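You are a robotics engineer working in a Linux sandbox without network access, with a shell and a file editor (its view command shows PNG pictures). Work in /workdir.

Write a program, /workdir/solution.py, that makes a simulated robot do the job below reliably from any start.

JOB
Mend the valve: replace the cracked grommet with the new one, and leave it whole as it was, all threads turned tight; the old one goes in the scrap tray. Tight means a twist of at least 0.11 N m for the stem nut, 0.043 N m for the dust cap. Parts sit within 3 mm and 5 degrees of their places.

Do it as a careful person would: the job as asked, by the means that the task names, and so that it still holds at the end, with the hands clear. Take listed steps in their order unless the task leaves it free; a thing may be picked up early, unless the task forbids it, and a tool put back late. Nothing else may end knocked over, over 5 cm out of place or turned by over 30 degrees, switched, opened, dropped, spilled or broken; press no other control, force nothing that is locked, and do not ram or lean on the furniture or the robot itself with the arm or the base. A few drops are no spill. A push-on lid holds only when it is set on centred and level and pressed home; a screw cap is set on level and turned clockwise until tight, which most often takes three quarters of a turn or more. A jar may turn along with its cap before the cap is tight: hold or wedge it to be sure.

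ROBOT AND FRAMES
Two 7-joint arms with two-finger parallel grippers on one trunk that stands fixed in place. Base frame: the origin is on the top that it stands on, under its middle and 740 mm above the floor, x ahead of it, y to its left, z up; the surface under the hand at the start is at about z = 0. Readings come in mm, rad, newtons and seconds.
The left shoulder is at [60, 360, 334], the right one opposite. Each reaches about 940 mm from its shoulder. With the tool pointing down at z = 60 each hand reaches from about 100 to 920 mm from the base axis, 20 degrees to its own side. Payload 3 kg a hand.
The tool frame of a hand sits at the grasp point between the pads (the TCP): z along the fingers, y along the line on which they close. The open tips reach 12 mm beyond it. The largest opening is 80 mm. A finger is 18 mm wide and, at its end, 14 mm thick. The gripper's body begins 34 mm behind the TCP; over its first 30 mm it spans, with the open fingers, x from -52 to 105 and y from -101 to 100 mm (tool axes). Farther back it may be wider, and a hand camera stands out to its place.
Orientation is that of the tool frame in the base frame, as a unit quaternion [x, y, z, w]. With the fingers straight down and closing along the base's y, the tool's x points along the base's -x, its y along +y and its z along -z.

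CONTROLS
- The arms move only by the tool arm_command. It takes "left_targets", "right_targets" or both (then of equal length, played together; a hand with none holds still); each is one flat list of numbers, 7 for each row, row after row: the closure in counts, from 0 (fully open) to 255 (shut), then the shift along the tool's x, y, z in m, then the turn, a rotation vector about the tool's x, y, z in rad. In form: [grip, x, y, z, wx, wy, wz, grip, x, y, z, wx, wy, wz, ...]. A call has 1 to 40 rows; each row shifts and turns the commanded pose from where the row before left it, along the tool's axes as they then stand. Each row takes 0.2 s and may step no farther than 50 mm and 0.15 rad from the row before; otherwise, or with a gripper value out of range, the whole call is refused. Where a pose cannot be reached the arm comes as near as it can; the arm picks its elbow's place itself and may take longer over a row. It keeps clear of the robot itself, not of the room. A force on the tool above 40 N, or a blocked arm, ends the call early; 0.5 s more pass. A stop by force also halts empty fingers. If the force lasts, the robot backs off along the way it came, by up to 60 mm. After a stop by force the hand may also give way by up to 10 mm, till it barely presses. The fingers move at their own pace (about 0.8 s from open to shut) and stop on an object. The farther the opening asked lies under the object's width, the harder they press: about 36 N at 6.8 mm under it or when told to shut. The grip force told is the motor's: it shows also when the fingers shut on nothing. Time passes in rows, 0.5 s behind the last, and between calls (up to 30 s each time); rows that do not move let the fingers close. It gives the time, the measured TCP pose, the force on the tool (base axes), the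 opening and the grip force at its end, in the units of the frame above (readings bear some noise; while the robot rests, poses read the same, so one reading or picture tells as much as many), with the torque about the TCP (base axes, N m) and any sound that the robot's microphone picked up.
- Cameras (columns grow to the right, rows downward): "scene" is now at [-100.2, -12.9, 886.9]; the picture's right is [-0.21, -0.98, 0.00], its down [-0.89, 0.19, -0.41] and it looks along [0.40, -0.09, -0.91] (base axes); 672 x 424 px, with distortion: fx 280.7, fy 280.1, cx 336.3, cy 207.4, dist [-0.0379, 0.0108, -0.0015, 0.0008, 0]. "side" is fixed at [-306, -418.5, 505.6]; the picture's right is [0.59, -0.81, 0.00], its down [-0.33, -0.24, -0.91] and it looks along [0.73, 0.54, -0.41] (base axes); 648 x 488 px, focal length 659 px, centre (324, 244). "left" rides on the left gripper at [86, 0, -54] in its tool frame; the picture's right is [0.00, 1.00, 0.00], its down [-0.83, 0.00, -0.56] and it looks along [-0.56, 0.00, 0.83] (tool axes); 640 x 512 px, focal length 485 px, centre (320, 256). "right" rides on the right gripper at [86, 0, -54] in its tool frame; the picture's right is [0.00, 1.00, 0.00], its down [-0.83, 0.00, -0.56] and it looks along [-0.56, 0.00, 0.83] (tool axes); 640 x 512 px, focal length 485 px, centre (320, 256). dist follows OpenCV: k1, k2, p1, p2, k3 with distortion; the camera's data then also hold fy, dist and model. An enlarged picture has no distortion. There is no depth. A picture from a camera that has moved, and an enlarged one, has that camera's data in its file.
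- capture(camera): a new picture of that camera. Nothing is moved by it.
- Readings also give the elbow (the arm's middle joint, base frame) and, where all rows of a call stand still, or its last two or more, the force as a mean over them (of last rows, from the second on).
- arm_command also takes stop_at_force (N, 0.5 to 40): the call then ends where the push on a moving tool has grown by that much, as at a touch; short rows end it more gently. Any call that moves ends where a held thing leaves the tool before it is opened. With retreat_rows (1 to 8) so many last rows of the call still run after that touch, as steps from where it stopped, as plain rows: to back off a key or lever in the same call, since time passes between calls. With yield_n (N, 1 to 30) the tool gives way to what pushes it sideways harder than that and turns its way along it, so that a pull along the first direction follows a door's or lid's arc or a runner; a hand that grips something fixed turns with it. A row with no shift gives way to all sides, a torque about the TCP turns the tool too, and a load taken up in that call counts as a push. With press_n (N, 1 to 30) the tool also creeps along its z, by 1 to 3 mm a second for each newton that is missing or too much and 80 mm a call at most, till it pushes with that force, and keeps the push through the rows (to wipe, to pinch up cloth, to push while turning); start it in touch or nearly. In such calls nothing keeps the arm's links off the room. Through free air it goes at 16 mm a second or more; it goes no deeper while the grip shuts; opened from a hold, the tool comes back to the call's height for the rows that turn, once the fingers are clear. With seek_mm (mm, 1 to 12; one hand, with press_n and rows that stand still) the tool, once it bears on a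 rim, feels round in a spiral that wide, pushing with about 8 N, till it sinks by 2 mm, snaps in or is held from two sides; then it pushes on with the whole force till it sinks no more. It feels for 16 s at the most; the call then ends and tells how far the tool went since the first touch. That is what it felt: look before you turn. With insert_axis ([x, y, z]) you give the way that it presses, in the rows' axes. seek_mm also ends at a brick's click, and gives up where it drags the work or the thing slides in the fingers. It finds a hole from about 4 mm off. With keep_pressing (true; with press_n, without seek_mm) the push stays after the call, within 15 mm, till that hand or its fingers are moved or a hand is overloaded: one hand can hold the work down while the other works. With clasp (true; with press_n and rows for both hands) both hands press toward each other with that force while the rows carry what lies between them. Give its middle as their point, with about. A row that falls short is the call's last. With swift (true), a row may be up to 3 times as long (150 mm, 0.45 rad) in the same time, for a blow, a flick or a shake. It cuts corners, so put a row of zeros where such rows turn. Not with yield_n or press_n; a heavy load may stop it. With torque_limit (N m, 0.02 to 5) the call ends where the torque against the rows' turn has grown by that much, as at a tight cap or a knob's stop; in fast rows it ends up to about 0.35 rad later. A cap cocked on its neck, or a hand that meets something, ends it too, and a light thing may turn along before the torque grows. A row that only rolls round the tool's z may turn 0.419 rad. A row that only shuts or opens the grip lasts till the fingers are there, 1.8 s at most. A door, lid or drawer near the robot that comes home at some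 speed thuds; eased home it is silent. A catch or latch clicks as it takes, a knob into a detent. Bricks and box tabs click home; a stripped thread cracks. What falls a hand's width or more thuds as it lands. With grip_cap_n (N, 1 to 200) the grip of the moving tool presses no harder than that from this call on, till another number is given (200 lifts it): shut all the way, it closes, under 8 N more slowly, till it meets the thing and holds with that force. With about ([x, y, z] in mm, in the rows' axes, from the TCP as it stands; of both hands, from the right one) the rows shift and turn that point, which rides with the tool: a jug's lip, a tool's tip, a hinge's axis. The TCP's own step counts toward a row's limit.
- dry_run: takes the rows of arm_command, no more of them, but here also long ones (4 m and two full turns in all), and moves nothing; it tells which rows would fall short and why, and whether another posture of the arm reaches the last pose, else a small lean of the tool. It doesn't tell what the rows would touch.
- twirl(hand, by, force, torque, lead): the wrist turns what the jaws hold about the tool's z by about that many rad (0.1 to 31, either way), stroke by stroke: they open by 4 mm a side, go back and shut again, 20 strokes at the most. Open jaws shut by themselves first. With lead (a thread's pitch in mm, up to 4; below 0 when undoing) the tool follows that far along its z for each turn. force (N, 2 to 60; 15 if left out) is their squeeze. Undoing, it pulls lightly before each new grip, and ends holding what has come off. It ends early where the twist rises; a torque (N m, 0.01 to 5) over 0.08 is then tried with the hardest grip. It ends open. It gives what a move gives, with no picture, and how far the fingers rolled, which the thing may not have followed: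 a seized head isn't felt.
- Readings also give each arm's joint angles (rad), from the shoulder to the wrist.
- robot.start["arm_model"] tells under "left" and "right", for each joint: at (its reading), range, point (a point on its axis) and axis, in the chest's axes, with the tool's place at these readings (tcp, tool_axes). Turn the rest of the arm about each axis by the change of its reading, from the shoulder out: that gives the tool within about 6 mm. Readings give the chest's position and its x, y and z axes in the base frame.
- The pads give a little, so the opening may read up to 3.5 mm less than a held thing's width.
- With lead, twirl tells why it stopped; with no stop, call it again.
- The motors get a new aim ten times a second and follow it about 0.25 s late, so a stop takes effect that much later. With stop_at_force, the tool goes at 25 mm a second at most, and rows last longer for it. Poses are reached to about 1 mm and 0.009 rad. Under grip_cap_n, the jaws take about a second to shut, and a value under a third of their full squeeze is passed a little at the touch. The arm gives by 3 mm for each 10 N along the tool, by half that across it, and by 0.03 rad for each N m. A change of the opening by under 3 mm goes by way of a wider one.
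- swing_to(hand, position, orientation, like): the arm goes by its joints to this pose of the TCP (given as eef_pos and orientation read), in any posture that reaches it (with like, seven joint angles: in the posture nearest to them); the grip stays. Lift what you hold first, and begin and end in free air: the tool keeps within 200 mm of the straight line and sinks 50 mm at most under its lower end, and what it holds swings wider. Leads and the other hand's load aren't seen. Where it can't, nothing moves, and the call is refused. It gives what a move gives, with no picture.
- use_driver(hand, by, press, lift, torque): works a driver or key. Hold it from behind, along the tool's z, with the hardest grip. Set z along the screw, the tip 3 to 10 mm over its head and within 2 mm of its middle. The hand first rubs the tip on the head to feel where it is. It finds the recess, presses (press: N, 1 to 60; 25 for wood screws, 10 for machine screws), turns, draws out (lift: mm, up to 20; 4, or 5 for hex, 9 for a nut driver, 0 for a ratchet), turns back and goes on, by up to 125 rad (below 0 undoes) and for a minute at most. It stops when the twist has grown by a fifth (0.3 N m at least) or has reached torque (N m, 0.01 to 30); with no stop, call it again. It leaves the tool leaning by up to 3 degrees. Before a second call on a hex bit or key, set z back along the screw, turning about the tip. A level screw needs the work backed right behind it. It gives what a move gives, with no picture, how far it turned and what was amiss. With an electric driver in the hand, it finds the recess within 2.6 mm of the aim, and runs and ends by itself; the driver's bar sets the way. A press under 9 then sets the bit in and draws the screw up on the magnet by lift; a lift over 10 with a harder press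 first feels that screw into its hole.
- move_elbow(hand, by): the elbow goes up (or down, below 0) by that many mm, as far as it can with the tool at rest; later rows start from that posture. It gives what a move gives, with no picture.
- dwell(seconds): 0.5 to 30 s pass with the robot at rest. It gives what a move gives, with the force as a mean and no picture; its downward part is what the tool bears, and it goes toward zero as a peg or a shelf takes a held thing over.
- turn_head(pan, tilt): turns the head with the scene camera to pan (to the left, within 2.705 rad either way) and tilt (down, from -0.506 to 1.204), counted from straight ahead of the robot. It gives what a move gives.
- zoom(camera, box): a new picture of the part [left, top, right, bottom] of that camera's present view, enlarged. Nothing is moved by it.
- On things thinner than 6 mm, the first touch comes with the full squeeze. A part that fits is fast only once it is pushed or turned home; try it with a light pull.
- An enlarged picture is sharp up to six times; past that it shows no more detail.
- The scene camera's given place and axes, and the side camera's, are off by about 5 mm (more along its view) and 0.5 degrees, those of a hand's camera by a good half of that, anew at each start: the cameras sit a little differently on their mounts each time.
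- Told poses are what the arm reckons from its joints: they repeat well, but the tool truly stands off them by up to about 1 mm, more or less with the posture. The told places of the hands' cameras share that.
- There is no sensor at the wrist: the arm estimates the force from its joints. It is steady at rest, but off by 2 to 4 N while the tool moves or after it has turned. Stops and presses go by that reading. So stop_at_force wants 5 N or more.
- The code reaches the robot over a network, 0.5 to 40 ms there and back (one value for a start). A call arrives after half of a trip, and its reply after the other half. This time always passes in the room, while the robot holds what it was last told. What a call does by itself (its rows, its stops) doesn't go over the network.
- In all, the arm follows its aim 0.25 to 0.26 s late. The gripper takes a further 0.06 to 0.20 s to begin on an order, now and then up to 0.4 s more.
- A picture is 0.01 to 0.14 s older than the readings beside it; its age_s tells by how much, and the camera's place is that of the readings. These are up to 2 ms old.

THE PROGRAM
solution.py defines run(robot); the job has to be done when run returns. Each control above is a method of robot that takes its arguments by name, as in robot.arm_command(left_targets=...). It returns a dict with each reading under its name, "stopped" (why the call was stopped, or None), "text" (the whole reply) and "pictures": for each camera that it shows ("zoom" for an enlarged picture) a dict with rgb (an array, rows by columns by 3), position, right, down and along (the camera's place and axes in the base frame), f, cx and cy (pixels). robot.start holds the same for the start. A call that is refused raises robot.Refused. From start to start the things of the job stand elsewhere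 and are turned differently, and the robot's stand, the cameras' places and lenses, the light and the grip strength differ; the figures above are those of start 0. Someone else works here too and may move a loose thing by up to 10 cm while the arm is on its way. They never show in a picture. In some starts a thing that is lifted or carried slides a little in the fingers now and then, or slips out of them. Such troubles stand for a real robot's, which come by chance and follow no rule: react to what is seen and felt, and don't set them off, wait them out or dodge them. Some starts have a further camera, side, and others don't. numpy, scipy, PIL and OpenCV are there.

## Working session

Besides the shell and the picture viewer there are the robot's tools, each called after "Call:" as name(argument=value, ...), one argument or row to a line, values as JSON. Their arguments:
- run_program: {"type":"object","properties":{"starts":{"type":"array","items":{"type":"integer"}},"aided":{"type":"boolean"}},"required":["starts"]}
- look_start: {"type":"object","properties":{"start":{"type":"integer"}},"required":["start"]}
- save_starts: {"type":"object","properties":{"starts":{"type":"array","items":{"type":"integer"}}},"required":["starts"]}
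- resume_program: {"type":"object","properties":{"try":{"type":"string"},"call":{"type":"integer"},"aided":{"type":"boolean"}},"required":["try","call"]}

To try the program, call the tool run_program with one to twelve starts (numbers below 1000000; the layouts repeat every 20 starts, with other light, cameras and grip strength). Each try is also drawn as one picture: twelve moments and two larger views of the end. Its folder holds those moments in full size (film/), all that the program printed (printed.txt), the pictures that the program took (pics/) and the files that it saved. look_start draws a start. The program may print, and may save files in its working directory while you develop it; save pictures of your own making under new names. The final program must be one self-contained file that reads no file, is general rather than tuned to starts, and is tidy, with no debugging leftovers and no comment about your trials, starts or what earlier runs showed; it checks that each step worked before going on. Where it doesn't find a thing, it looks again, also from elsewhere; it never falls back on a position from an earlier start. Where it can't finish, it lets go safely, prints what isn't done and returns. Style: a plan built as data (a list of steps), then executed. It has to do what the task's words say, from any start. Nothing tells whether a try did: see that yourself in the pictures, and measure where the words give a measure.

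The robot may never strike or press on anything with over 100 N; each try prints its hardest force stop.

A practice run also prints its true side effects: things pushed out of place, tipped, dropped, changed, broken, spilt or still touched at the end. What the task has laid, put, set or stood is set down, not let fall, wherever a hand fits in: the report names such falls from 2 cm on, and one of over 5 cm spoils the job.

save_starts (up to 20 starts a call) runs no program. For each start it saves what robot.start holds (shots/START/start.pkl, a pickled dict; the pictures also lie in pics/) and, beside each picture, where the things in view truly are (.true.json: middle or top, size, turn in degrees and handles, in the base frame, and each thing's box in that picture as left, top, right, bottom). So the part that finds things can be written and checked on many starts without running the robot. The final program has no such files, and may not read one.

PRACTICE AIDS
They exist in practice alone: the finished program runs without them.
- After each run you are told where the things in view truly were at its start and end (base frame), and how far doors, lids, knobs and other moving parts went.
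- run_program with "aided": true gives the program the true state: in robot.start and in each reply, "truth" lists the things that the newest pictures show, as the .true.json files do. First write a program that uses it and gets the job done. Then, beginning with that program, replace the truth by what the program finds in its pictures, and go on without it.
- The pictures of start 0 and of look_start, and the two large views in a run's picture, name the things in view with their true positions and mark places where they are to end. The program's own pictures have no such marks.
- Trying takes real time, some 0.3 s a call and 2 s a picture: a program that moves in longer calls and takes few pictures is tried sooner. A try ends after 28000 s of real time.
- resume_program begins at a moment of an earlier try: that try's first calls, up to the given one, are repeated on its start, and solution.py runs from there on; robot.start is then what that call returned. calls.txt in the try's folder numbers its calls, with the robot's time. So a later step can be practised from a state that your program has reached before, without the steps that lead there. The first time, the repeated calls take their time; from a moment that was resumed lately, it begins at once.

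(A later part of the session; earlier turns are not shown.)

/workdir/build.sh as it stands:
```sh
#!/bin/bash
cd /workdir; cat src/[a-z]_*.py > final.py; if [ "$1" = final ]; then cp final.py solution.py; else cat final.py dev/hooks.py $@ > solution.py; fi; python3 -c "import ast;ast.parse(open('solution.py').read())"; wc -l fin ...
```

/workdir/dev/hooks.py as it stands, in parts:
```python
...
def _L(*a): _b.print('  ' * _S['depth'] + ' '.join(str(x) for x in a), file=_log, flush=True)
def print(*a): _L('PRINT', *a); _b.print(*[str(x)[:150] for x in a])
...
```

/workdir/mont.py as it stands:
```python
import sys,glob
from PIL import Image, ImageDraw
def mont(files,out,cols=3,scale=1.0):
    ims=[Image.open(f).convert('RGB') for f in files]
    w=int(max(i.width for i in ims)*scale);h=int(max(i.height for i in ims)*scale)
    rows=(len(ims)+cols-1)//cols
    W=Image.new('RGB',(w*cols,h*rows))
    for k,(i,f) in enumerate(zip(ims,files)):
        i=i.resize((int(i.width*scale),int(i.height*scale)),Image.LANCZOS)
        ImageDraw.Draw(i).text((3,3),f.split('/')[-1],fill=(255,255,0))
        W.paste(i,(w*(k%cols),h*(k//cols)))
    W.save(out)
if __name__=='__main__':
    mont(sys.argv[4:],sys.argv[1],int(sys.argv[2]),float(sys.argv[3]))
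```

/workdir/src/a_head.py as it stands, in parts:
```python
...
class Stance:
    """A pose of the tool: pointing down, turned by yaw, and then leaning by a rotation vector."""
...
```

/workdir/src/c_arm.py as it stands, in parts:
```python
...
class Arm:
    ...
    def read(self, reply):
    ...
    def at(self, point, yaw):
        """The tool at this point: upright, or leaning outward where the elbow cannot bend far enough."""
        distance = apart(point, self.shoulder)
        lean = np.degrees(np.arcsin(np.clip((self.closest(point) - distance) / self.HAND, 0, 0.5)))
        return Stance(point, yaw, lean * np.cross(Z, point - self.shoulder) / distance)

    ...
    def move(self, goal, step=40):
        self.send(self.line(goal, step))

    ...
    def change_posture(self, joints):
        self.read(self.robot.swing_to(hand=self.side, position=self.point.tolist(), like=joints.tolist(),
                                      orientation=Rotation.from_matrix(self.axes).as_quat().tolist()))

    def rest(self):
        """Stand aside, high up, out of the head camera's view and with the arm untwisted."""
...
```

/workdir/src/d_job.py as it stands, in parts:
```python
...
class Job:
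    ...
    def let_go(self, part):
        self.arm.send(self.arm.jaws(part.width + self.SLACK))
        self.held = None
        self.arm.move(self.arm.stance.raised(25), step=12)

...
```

View /workdir/runs/024_start9/film.png

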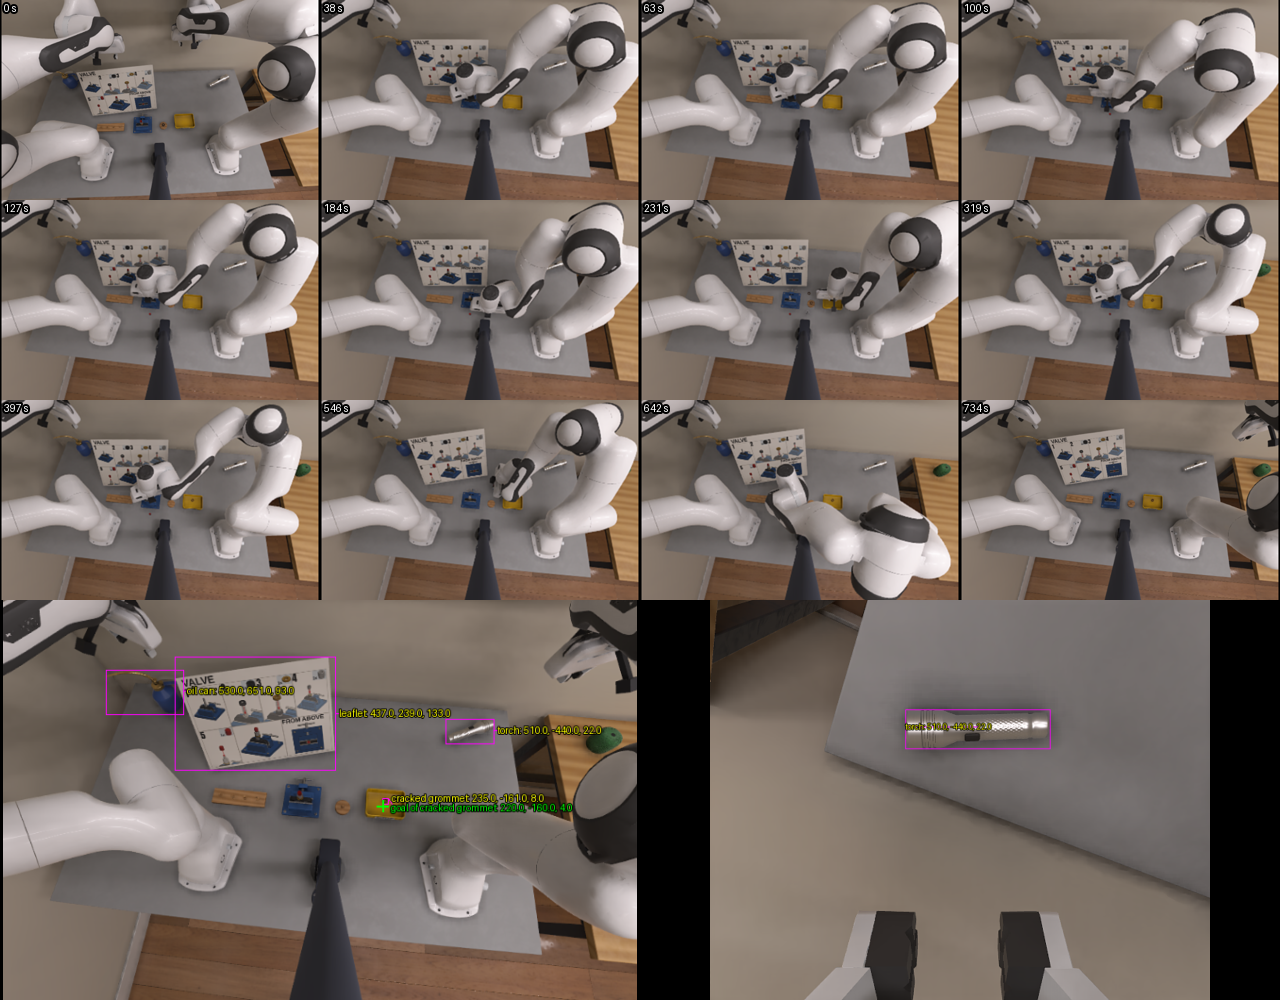

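```bash
cd /workdir && sed -n '424,434p' runs/024_start9/log.txt | cut -c1-150; grep -c DRY runs/024_start9/log.txt; sed -n '434,470p' runs/024_start9/log.txt | grep DRY | cut -c1-70 | sort | uniq -c | sort -rn | head -3; sed -n '660,720p' runs/024_start9/log.txt | grep "#" | sed -E 's/ w [0-9].*T / /' | cut -c1-90; tail -5 runs/024_start9/log.txt | cut -c1-150; ls runs/024_start9/pics | head -8; python3 mont.py pics/a.png 2 0.9 runs/024_start9/pics/000_s*.png
```

```text
    < see_on_stem <[200.14 100.18  77.33] tilt 0.0 spin -2 s 0.35>
  < gap -0.17
> take dust cap
  #328 r t421 n11 [201.  101.4 380.7] [166.6  -0.2  -0.1] w 24.8 ff 0.1 F [ 1  2 -2] T -0.21 q3 2.0 q4 2.14   
  #329 r t426 n18 [ 431.4 -500.2  381.4] [24.2  0.1 -0.1] w 24.8 ff 0.2 F [ 1  8 -4] T -0.21 q3 2.2 q4 2.34   
  SWING
  > pick_up dust cap
    > seize dust cap
      > roomiest dust cap list 12
      < roomiest [[120.55  95.58  13.  ] yaw 29 lean [0. 0. 0.]]
      #332 r t435 n16 [120.3  94.8 367. ] [29.   0.3 -0.2] w 21.7 ff 0.0 F [ 2  6 -1] T -0.2 q3 2.5 q4 2.29  ['hardest press of base, trunk or arm so 
34
      3         DRY row 3: the arm would meet the robot's body; short by 111.0
      2         DRY row 7: the arm would meet the robot's body; short by 113.0
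      2         DRY row 6: the arm would meet the robot's body; short by 112.0
      #489 r t580 n3 [326.7 -39.4 200.5] [-165.7   -0.1   -0.1] -0.15 q3 0.5 q4 2.65  ['ha
      #490 r t582 n5 [200.3 100.6 198.5] [-166.    -0.1    0.5] 0.05 q3 0.8 q4 2.44  ['har
      #491 r t582 n2 [200.  100.1 128.3] [-165.7    0.    -0.1] -0.04 q3 0.7 q4 2.46  ['ha
      #493 r t585 n11 [199.6  99.5 380.6] [-165.8    0.2   -0.4] -0.18 q3 0.7 q4 2.21  ['h
      #494 r t590 n22 [ 430.8 -500.2  382.6] [24.2  0.2 -0.2] -0.02 q3 0.2 q4 2.44  ['hard
      #497 r t594 n13 [323.2 -31.9 382.1] [24.1  0.  -0.1] -0.11 q3 0.9 q4 2.34  ['hardest
      #498 r t596 n7 [324.  -31.9 128.5] [24.1  0.1  0.1] -0.01 q3 1.7 q4 2.60  ['hardest 
      #501 r t600 n12 [325.2 -34.9 127.7] [114.4  -0.   -0.3] -0.13 q3 1.8 q4 2.66  ['hard
  #503 r t604 n11 [326.  -34.4 380.3] [114.5  -0.   -0.3] -0.12 q3 0.8 q4 2.36  ['hardest 
  #504 r t606 n12 [ 428.8 -501.5  380.7] [24.1  0.4 -0. ] -0.09 q3 0.4 q4 2.44  ['hardest 
      #506 r t610 n12 [324.6 -33.9 380.2] [24.2  0.  -0.1] -0.2 q3 1.0 q4 2.32  ['hardest 
      #507 r t611 n7 [324.6 -35.  128.5] [24.2  0.1  0.1] -0.16 q3 1.7 q4 2.56  ['hardest 
      #510 r t613 n3 [325.2 -34.5  42. ] [24.2  0.1  0.1] -0.1 q3 2.0 q4 2.50  ['hardest p
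        #512 r t614 n1 [324.1 -35.   28.8] [24.2 -0.4 -0.1] -0.22 q3 2.0 q4 2.49  ['hardes
        #513 r t615 n3 [325.4 -35.   15.4] [24.2  0.1  0. ] -0.13 q3 2.1 q4 2.47  ['hardes
        #514 r t617 n6 [324.6 -35.2  13.7] [24.1  0.1  0. ] 0.02 q3 2.1 q4 2.47  ['hardest
        #515 r t618 n1 [324.6 -35.2  13.6] [24.3  0.1  0. ] 0.02 q3 2.1 q4 2.47  ['hardest
      #516 r t620 n5 [324.2 -34.7  43. ] [24.3  0.2  0. ] -0.1 q3 2.0 q4 2.51  ['hardest p
  #517 r t621 n4 [324.  -34.9 128.7] [24.2  0.1  0. ] -0.12 q3 1.7 q4 2.58  ['hardest pres
  #518 r t626 n23 [200.5 100.7 127.7] [-155.3    0.1    0.1] -0.09 q3 2.2 q4 2.44  ['harde
  #520 r t628 n2 [200.3 100.3 116.5] [-154.8    0.1    0.1] 0.11 q3 2.2 q4 2.44  ['hardest
  #521 r t630 n7 [200.1 100.  109.9] [-154.8    0.1    0.1] -0.07 q3 2.3 q4 2.44  ['hardes
  #522 r t630 n1 [199.8 100.2 108.3] [-155.4   -0.4    0. ] -0.01 q3 2.3 q4 2.43  ['hardes
  #523 r t632 n11 [199.3  99.9 106.1] [-155.3    0.3   -0.3] 0.06 q3 2.3 q4 2.44 STOP stop
    #524 r t635 n8 [200.5 100.3 105.8] [25.  -0.4 -0.1] -0.02 q3 1.9 q4 2.38  ['hardest pr
    #525 r t639 n11 [199.5  99.9 105.5] [-155.1    0.     0. ] -0.04 q3 2.4 q4 2.44  ['har
    #526 r t641 n8 [200.4 100.1 105.3] [24.2 -0.3  0.4] -0.07 q3 1.9 q4 2.38  ['hardest pr
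  < see_loose <[ 234.66 -161.54    8.  ] tilt 0.0 spin 0 s 0.51>
> withdraw None
  #631 r t731 n11 [ 235.  -159.8  380.3] [26.3  0.1 -0.2] w 22.6 ff 0.1 F [ 0  4 -4] T -0.03 q3 0.6 q4 2.70  ['hardest press of base, trunk or arm so 
  #632 r t734 n10 [ 430.9 -499.9  380.1] [24.7 -0.1  0.1] w 22.6 ff 0.0 F [ 2  6 -2] T -0.07 q3 0.0 q4 2.44  ['hardest press of base, trunk or arm so 
PRINT The valve is mended.
000_left.json
000_left.png
000_right.json
000_right.png
000_scene.json
000_scene.png
000_side.json
000_side.png
```

View /workdir/pics/a.png

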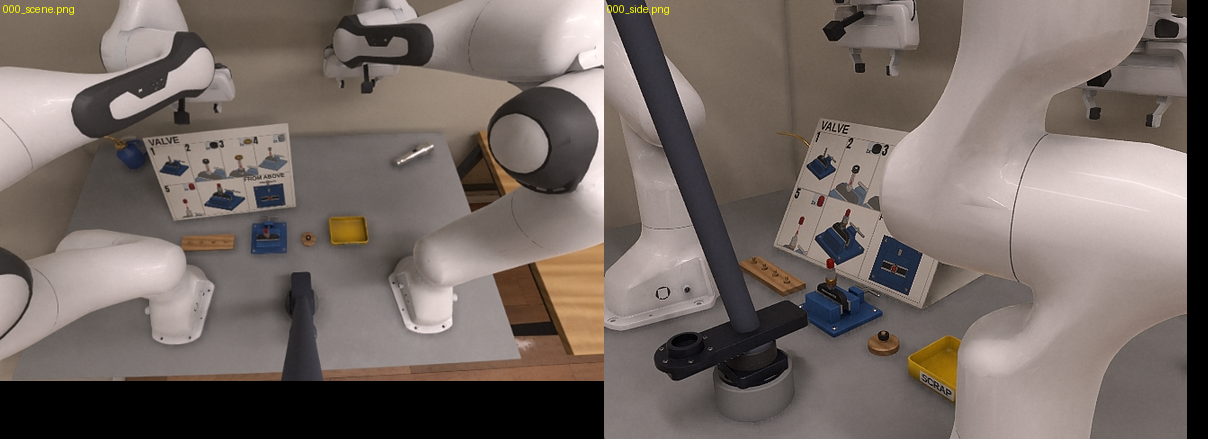

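```bash
cd /workdir && grep -o "hardest press[^]]*" runs/02[24]_start*/log.txt | sort | uniq -c | cut -c1-250; sed -n '329,333p' runs/024_start9/calls.txt | cut -c1-300; for s in 2 8 10; do grep -B1 -A6 SWING runs/024_start$s/log.txt | grep "#\|SWING" | sed -E 's/ w [0-9].*T / /' | cut -c1-100; done; grep -n -B12 "scrap tray is not" runs/024_start6/log.txt | head -12 | cut -c1-120; grep -B14 "does not slide" runs/024_start11/log.txt | head -14 | sed -E 's/STOP.*\{/STOP {/' | cut -c1-200; grep -B3 -A25 "PRINT screw" runs/024_start8/log.txt | grep REC | cut -c1-150
```

```text
    220 runs/024_start9/log.txt:hardest press of base, trunk or arm so far: 326 N'
329 425.5 s arm_command
330 431.1 s swing_to
331 431.2 s dry_run
332 434.9 s arm_command
333 436.7 s arm_command
  #4 l t8 n4 [430.4 499.8 379.1] [-24.6   0.2  -0.3] -0.01 q3 -0.1 q4 2.44   
  SWING
    #37 r t17 n18 [203.4 152.2 380.7] [124.3  -0.1  -0.1] 0.06 q3 0.2 q4 2.04   {'round peg block': 
    #38 r t18 n5 [205.8 153.9 199.6] [124.3   0.    0. ] 0.13 q3 0.2 q4 2.26   {'scrap tray': (220, 
    #41 r t22 n12 [200.7 151.7 200.1] [33.8 -0.1 -0. ] 0.12 q3 0.1 q4 2.27   
      #268 r t298 n23 [ 428.5 -500.6  378. ] [24.1  0.1  0.1] -0.57 q3 2.2 q4 2.40   
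      SWING
      #272 r t309 n20 [256.5 241.7 380.3] [24.   0.1  0. ] -0.47 q3 0.4 q4 1.63   
      #273 r t311 n7 [258.5 242.4 128.7] [24.1  0.1  0.2] -0.5 q3 0.3 q4 1.89   
  #356 l t420 n13 [428.8 500.7 381.8] [-24.4   0.1   0.3] 0.09 q3 2.2 q4 2.34   
  SWING
      #359 l t430 n15 [195.7 -45.2 380.9] [-54.3   0.1   0.2] 0.15 q3 0.3 q4 2.36   
      #360 l t432 n7 [193.6 -45.2 128.4] [-54.7   0.2  -0.2] 0.24 q3 0.4 q4 2.64   
187-        #188 l t220 n3 [250.2   0.4  70.1] [ 0.2 -0.   0.5] w 26.7 ff 0.1 F [0 0 0] T -0.11 q3 -0.1 q4 2.69   
188-        #189 l t222 n1 [250.2  -0.   69.9] [ 0.3 -0.   0.5] w 16.7 ff 12.2 F [-2  0  0] T -0.05 q3 -0.1 q4 2.69   {'
189-    #190 l t224 n10 [250.2   0.2 117.8] [ 0.2  0.  -0.1] w 16.5 ff 12.6 F [0 0 0] T -0.2 q3 -0.1 q4 2.71   {'cracked
190-> scrap cracked grommet
191-  > see_tray
192-    > roomiest cracked grommet generator
193-    < roomiest [[ 219.38 -194.27  128.  ] yaw 0 lean [ 0.  0. -0.]]
194-    #192 l t225 n1 [249.8   0.2 128.5] [ 0.2  0.  -0.1] w 16.5 ff 12.7 F [ 0 -1 -2] T -0.23 q3 -0.1 q4 2.71   {'crac
195-    #193 l t227 n5 [ 219.4 -194.8  127.8] [ 0.2 -0.   0.2] w 16.5 ff 12.0 F [-1  0  0] T -0.07 q3 -0.1 q4 2.12   {'c
196-    #195 l t228 n1 [ 226.7 -200.3  127.6] [0.2 0.  0. ] w 16.5 ff 12.3 F [-1 -1  0] T -0.01 q3 -0.1 q4 2.09   {'crac
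197-    #197 l t229 n2 [ 228.2 -203.5  170.2] [ 0.2  0.  -0.1] w 16.5 ff 12.1 F [0 0 0] T -0.17 q3 -0.1 q4 2.07   {'crac
198-    #199 l t229 n1 [ 230.  -205.2  200.5] [ 0.2  0.  -0.1] w 16.5 ff 12.0 F [ 0 -1 -1] T -0.01 q3 -0.1 q4 2.05   {'c
> slip_on new grommet
  > roomiest new grommet generator
  < roomiest [[299.39 100.69  70.  ] yaw 3 lean [0. 0. 0.]]
  #219 r t245 n3 [234.4  11.1 128.1] [2.9 0.3 0. ] w 15.3 ff 13.6 F [ 0  1 -1] T -0.22 q3 0.8 q4 2.69   {'new grommet': (236, 11, 120, -109, 1)}
  #220 r t247 n3 [299.2 101.2 128.4] [ 2.9 -0.   0.1] w 15.3 ff 13.5 F [ 0  0 -1] T -0.13 q3 0.7 q4 2.32   {'new grommet': (301, 101, 120, -109, 0)}
  > see_in_hand new grommet
    REC 221 new grommet <[300.37 101.19 120.29] tilt 0.6 spin 3 s 0.36> true (301, 101, 120, -109, 0)
  < see_in_hand <[299.67 101.14 120.77] tilt 0.6 spin 3 s 0.36>
  INHAND new grommet [-0.47 -0.1  -0.37] tilt 0.6 s 0.36 true (array([-1.79, -0.31,  0.4 ]), 0)
  #222 r t248 n3 [298.9 100.8 115.6] [2.7 0.1 0.1] w 15.3 ff 13.6 F [0 1 1] T 0.01 q3 0.6 q4 2.32   {'new grommet': (301, 100, 107, -109, 0)}
  #223 r t250 n7 [298.6 100.6 108.1] [ 2.9  0.1 -0.5] w 15.3 ff 13.1 F [-2 -1  0] T 0.0 q3 0.6 q4 2.31   {'new grommet': (300, 100, 100, -109, 0)}
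  #224 r t254 n18 [298.5 100.9  80. ] [ 2.9 -0.5  0.1] w 15.3 ff 13.2 F [1 0 0] T -0.09 q3 0.5 q4 2.31 STOP {'new grommet': (300, 100, 72, -109, 0)}
  #225 r t255 n4 [298.5 100.7  78.8] [ 2.9 -0.5  0.1] w 15.3 ff 13.5 F [-2 -1 -1] T -0.07 q3 0.5 q4 2.31 STOP {'new grommet': (300, 100, 71, -109, 0)}
  #226 r t256 n4 [298.6 100.8  78.2] [2.7 0.1 0.1] w 15.3 ff 12.5 F [ 1  0 -1] T 0.11 q3 0.5 q4 2.30 STOP {'new grommet': (300, 100, 70, -109, 0)}
      REC 266 stem nut None true (235, 256, 8, 131, 0)
      REC 274 stem nut <[235.1  256.15   7.65] tilt 0.0 spin 41 s 0.65> true (235, 256, 8, 131, 0)
      REC 277 stem nut <[235.55 255.76   8.29] tilt 0.0 spin 41 s 0.59> true (235, 256, 8, 131, 0)
```

```bash
cd /workdir && cat > dev/x2.py <<'E'
def run(robot):
    job = Job(robot); R, L = job.arms
    R.rest(); L.rest()
    m = robot.start['arm_model']['right']
    def fk(q):
        p = np.array(m['tcp'], float)
        for k in reversed(range(7)):
            p = m['point'][k] + Rotation.from_rotvec(np.array(m['axis'][k]) * (q[k] - m['at'][k])).apply(p - m['point'][k])
        return p
    def show(t): _L('Q', t, R.joints[:3], R.joints[4].round(2), np.round(R.point))
    def elbow():
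        r = robot.move_elbow(hand='right', by=100); R.read(r); show('elbow %.1f %s' % (r['time'], r['stopped']))
    def small():
        q = R.joints.copy(); d = np.clip(q[2], -0.5, 0.5)
        if abs(d) < 0.15: return
        R.change_posture(q + [d, 0, -d, 0, 0, 0, 0]); show('small wander %.1f' % np.linalg.norm(fk((q + R.joints) / 2) - fk(q)))
    R.move(Stance(np.array([200., 100, 380]), 100)); R.move(Stance(np.array([200., 100, 140]), 100))
    for fix in (elbow, small):
        for p in ((130, 60), (270, -30), (236, -160), (200, -28), (140, -10)):
            R.move(R.at(np.array([*p, 140.]), 60)); show('at'); fix()
            R.move(R.at(np.array([*p, 70.]), 60)); R.move(R.at(np.array([*p, 140.]), 60))
            R.move(Stance(np.array([200., 100, 140]), 100)); show('valve'); fix()
E
./build.sh dev/x2.py
```

```text
1241 final.py
```

Call:
run_program(
  starts=[9],
  aided=true,
)

```text
start 9: the program ran to its end; ended at 80 s after 59 calls; force stops 0; side effects: none; picture: runs/025_start9/film.png
truly, at the start (base frame, mm): new grommet middle [200.0, -28.0, 20.0], turned -88.0 degrees; seat washer middle [200.0, 100.0, 68.0], turned -90.0 degrees; stem nut middle [200.0, 100.0, 78.0], turned -90.0 degrees; dust cap middle [200.0, 100.0, 97.0], turned -90.0 degrees; cracked grommet middle [200.0, 100.0, 62.0], turned -90.0 degrees; scrap top [220.0, -160.0, 4.0], turned -90.0 degrees; leaflet middle [397.0, 226.0, 133.0], turned -85.0 degrees; torch middle [510.0, -440.0, 22.0], turned -65.0 degrees; peg stand middle [200.0, 300.0, 13.0], turned -90.0 degrees
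truly, at the end (base frame, mm): new grommet middle [200.0, -28.0, 20.0], turned -88.0 degrees; seat washer middle [200.0, 100.0, 68.0], turned -90.0 degrees; stem nut middle [200.0, 100.0, 78.0], turned -90.0 degrees; dust cap middle [200.0, 100.0, 97.0], turned -90.0 degrees; cracked grommet middle [200.0, 100.0, 62.0], turned -90.0 degrees; scrap top [220.0, -160.0, 4.0], turned -90.0 degrees; round peg block middle [200.0, -28.0, 13.0], turned -88.0 degrees; leaflet middle [397.0, 226.0, 133.0], turned -85.0 degrees; peg stand middle [200.0, 300.0, 13.0], turned -90.0 degrees; scrap tray middle [220.0, -160.0, 14.0], turned -90.0 degrees; oil can middle [530.0, 651.0, 93.0], turned -70.0 degrees
```

```bash
cd /workdir && grep "^Q\|Err\|Refus" runs/025_start9/log.txt | cut -c1-100
```

```text
Q at [0.83 0.02 0.57] -0.01 [131.  60. 139.]
Q elbow 13.9 None [0.83 0.02 0.57] -0.01 [130.  60. 140.]
Q valve [0.69 0.17 0.57] -0.18 [200. 100. 140.]
Q elbow 18.4 None [0.69 0.17 0.57] -0.18 [200. 100. 140.]
Q at [ 0.55 -0.08  0.47] 0.08 [270. -30. 140.]
Q elbow 20.8 None [ 0.55 -0.08  0.47] 0.07 [270. -30. 140.]
Q valve [0.69 0.17 0.57] -0.18 [200. 101. 140.]
Q elbow 25.3 None [0.68 0.17 0.57] -0.18 [200. 101. 140.]
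Q at [ 0.48 -0.35  0.42] 0.21 [ 236. -160.  142.]
Q elbow 28.3 None [ 0.49 -0.35  0.42] 0.21 [ 236. -160.  142.]
Q valve [0.66 0.17 0.6 ] -0.18 [200.  99. 139.]
Q elbow 33.1 None [0.66 0.18 0.6 ] -0.18 [200. 100. 139.]
Q at [ 0.65 -0.18  0.57] 0.22 [200. -28. 140.]
Q elbow 35.7 None [ 0.65 -0.18  0.58] 0.22 [200. -28. 140.]
Q valve [0.55 0.19 0.7 ] -0.23 [200. 100. 140.]
Q elbow 40.1 None [0.55 0.19 0.7 ] -0.23 [200. 100. 140.]
Q at [ 0.66 -0.21  0.76] 0.33 [140. -10. 140.]
Q elbow 42.7 None [ 0.66 -0.21  0.76] 0.32 [141. -10. 140.]
Q valve [0.49 0.2  0.76] -0.27 [201. 100. 140.]
Q elbow 47.3 None [0.49 0.2  0.76] -0.26 [201. 100. 140.]
Q at [0.59 0.01 0.81] -0.02 [130.  60. 140.]
Q small wander 0.3 [0.59 0.02 0.81] -0.02 [130.  60. 140.]
Q valve [0.45 0.21 0.8 ] -0.29 [200. 100. 140.]
Q small wander 4.2 [0.89 0.15 0.38] -0.11 [200. 100. 139.]
Q at [ 0.75 -0.08  0.26] 0.04 [270. -30. 141.]
Q small wander 0.4 [ 0.94 -0.07  0.07] 0.0 [270. -30. 140.]
Q valve [1.03 0.15 0.24] -0.08 [200. 101. 140.]
Q small wander 0.6 [1.2  0.14 0.08] -0.03 [200. 101. 140.]
Q at [ 0.94 -0.33 -0.11] -0.05 [ 236. -160.  140.]
Q valve [1.17 0.15 0.11] -0.02 [200. 100. 139.]
Q at [ 1.19 -0.15 -0.02] -0.01 [200. -28. 140.]
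Q valve [1.21 0.14 0.07] -0.01 [200. 100. 140.]
Q at [ 1.23 -0.15  0.13] 0.03 [140. -10. 140.]
Q valve [1.24 0.15 0.03] -0.01 [201. 101. 139.]
```

```bash
cd /workdir && cat > dev/tight.py <<'E'
import sys,re,glob
for d in sorted(glob.glob(f'runs/{sys.argv[1]}_start*')):
    s=open(d+'/log.txt').read();o=d[5:]+' '
    for m in re.finditer(r'\n> tighten (\w+ \w+)(.*?)> let_go.*?< gap (\S+)',s,re.S):
        r=[(float(a),float(b),float(c)) for a,b,c in re.findall(r'\n  #.*? w (\S+) ff (\S+) .*? T (\S+)',m[2])]
        t=sorted(x[2] for x in r[:-2] or r)
        o+=f'| {m[1][-3:]} n{len(r)} ff{r[-1][1]:.0f} w {[x[0] for x in r[-5:]]} dT {[round(x[2]-t[len(t)//2],2) for x in r[-4:]]} gap {m[3]} '
    print(o.replace(',',''))
E
python3 dev/tight.py 024;python3 dev/tight.py 022
```

```text
024_start10 | nut n30 ff31 w [14.7 14.7 15.2 15.4 15.9] dT [0.19 0.29 0.21 0.19] gap -0.04 | cap n38 ff31 w [11.0 11.0 11.0 11.3 11.5] dT [-0.01 0.21 0.37 0.3] gap 0.17 
024_start11 | nut n25 ff29 w [14.7 14.7 14.7 15.5 16.0] dT [0.3 0.49 0.44 0.29] gap 0.26 | cap n41 ff26 w [11.8 11.5 11.3 11.5 11.8] dT [-0.34 -0.18 -0.09 -0.2] gap -0.01 
024_start2 | nut n26 ff30 w [14.5 14.5 14.5 15.2 15.5] dT [0.28 0.2 0.23 0.2] gap 0.19 | cap n44 ff30 w [11.6 11.2 11.2 11.2 11.6] dT [-0.01 -0.1 0.19 0.13] gap -0.01 
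024_start3 | nut n25 ff32 w [14.7 14.9 15.1 15.5 15.8] dT [0.28 0.32 0.17 0.24] gap 0.03 | cap n16 ff29 w [11.8 11.3 11.1 11.3 11.5] dT [-0.21 -0.16 0.21 -0.13] gap -0.02 
024_start5 | nut n3 ff31 w [14.8 14.8 15.8] dT [0.0 -0.13 -0.11] gap 1.17 | cap n3 ff31 w [11.2 11.5 11.9] dT [0.0 0.06 0.02] gap 1.02 
024_start6 | nut n23 ff27 w [14.6 15.4 15.4 16.2 16.4] dT [0.0 0.35 0.4 0.48] gap 0.34 | cap n23 ff26 w [11.2 11.2 11.2 11.3 11.8] dT [-0.2 0.42 0.35 0.4] gap -0.06 
024_start8 | nut n32 ff28 w [14.6 14.6 14.6 15.5 15.9] dT [0.13 0.23 0.29 0.09] gap 0.63 | cap n38 ff28 w [11.2 11.3 11.2 11.4 11.7] dT [-0.09 -0.23 -0.34 -0.23] gap 0.12 
024_start9 | nut n7 ff29 w [14.7 14.7 15.1 15.4 15.7] dT [0.04 0.02 -0.05 0.04] gap -0.17 | cap n83 ff32 w [11.2 11.2 11.2 11.2 11.6] dT [-0.09 -0.01 0.1 0.12] gap -0.22 
022_start14 | nut n38 ff31 w [14.5 14.6 15.0 15.3 15.6] dT [-0.03 0.04 0.18 0.07] gap -0.08 | cap n38 ff26 w [11.2 11.2 11.2 11.4 11.6] dT [-0.02 0.02 -0.03 0.01] gap -0.04 
022_start17 | nut n4 ff29 w [14.5 14.5 15.2 15.6] dT [-0.37 0.0 -0.17 -0.14] gap 0.46 | cap n34 ff28 w [11.7 11.7 11.3 11.5 11.7] dT [0.23 -0.08 0.15 0.14] gap 0.52 
022_start4 | nut n41 ff31 w [14.6 14.6 14.6 15.2 15.6] dT [0.0 0.02 0.1 0.01] gap 0.40 | cap n17 ff28 w [11.2 11.2 11.2 11.2 11.6] dT [-0.22 -0.05 -0.04 -0.24] gap -0.00 
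022_start6 
```

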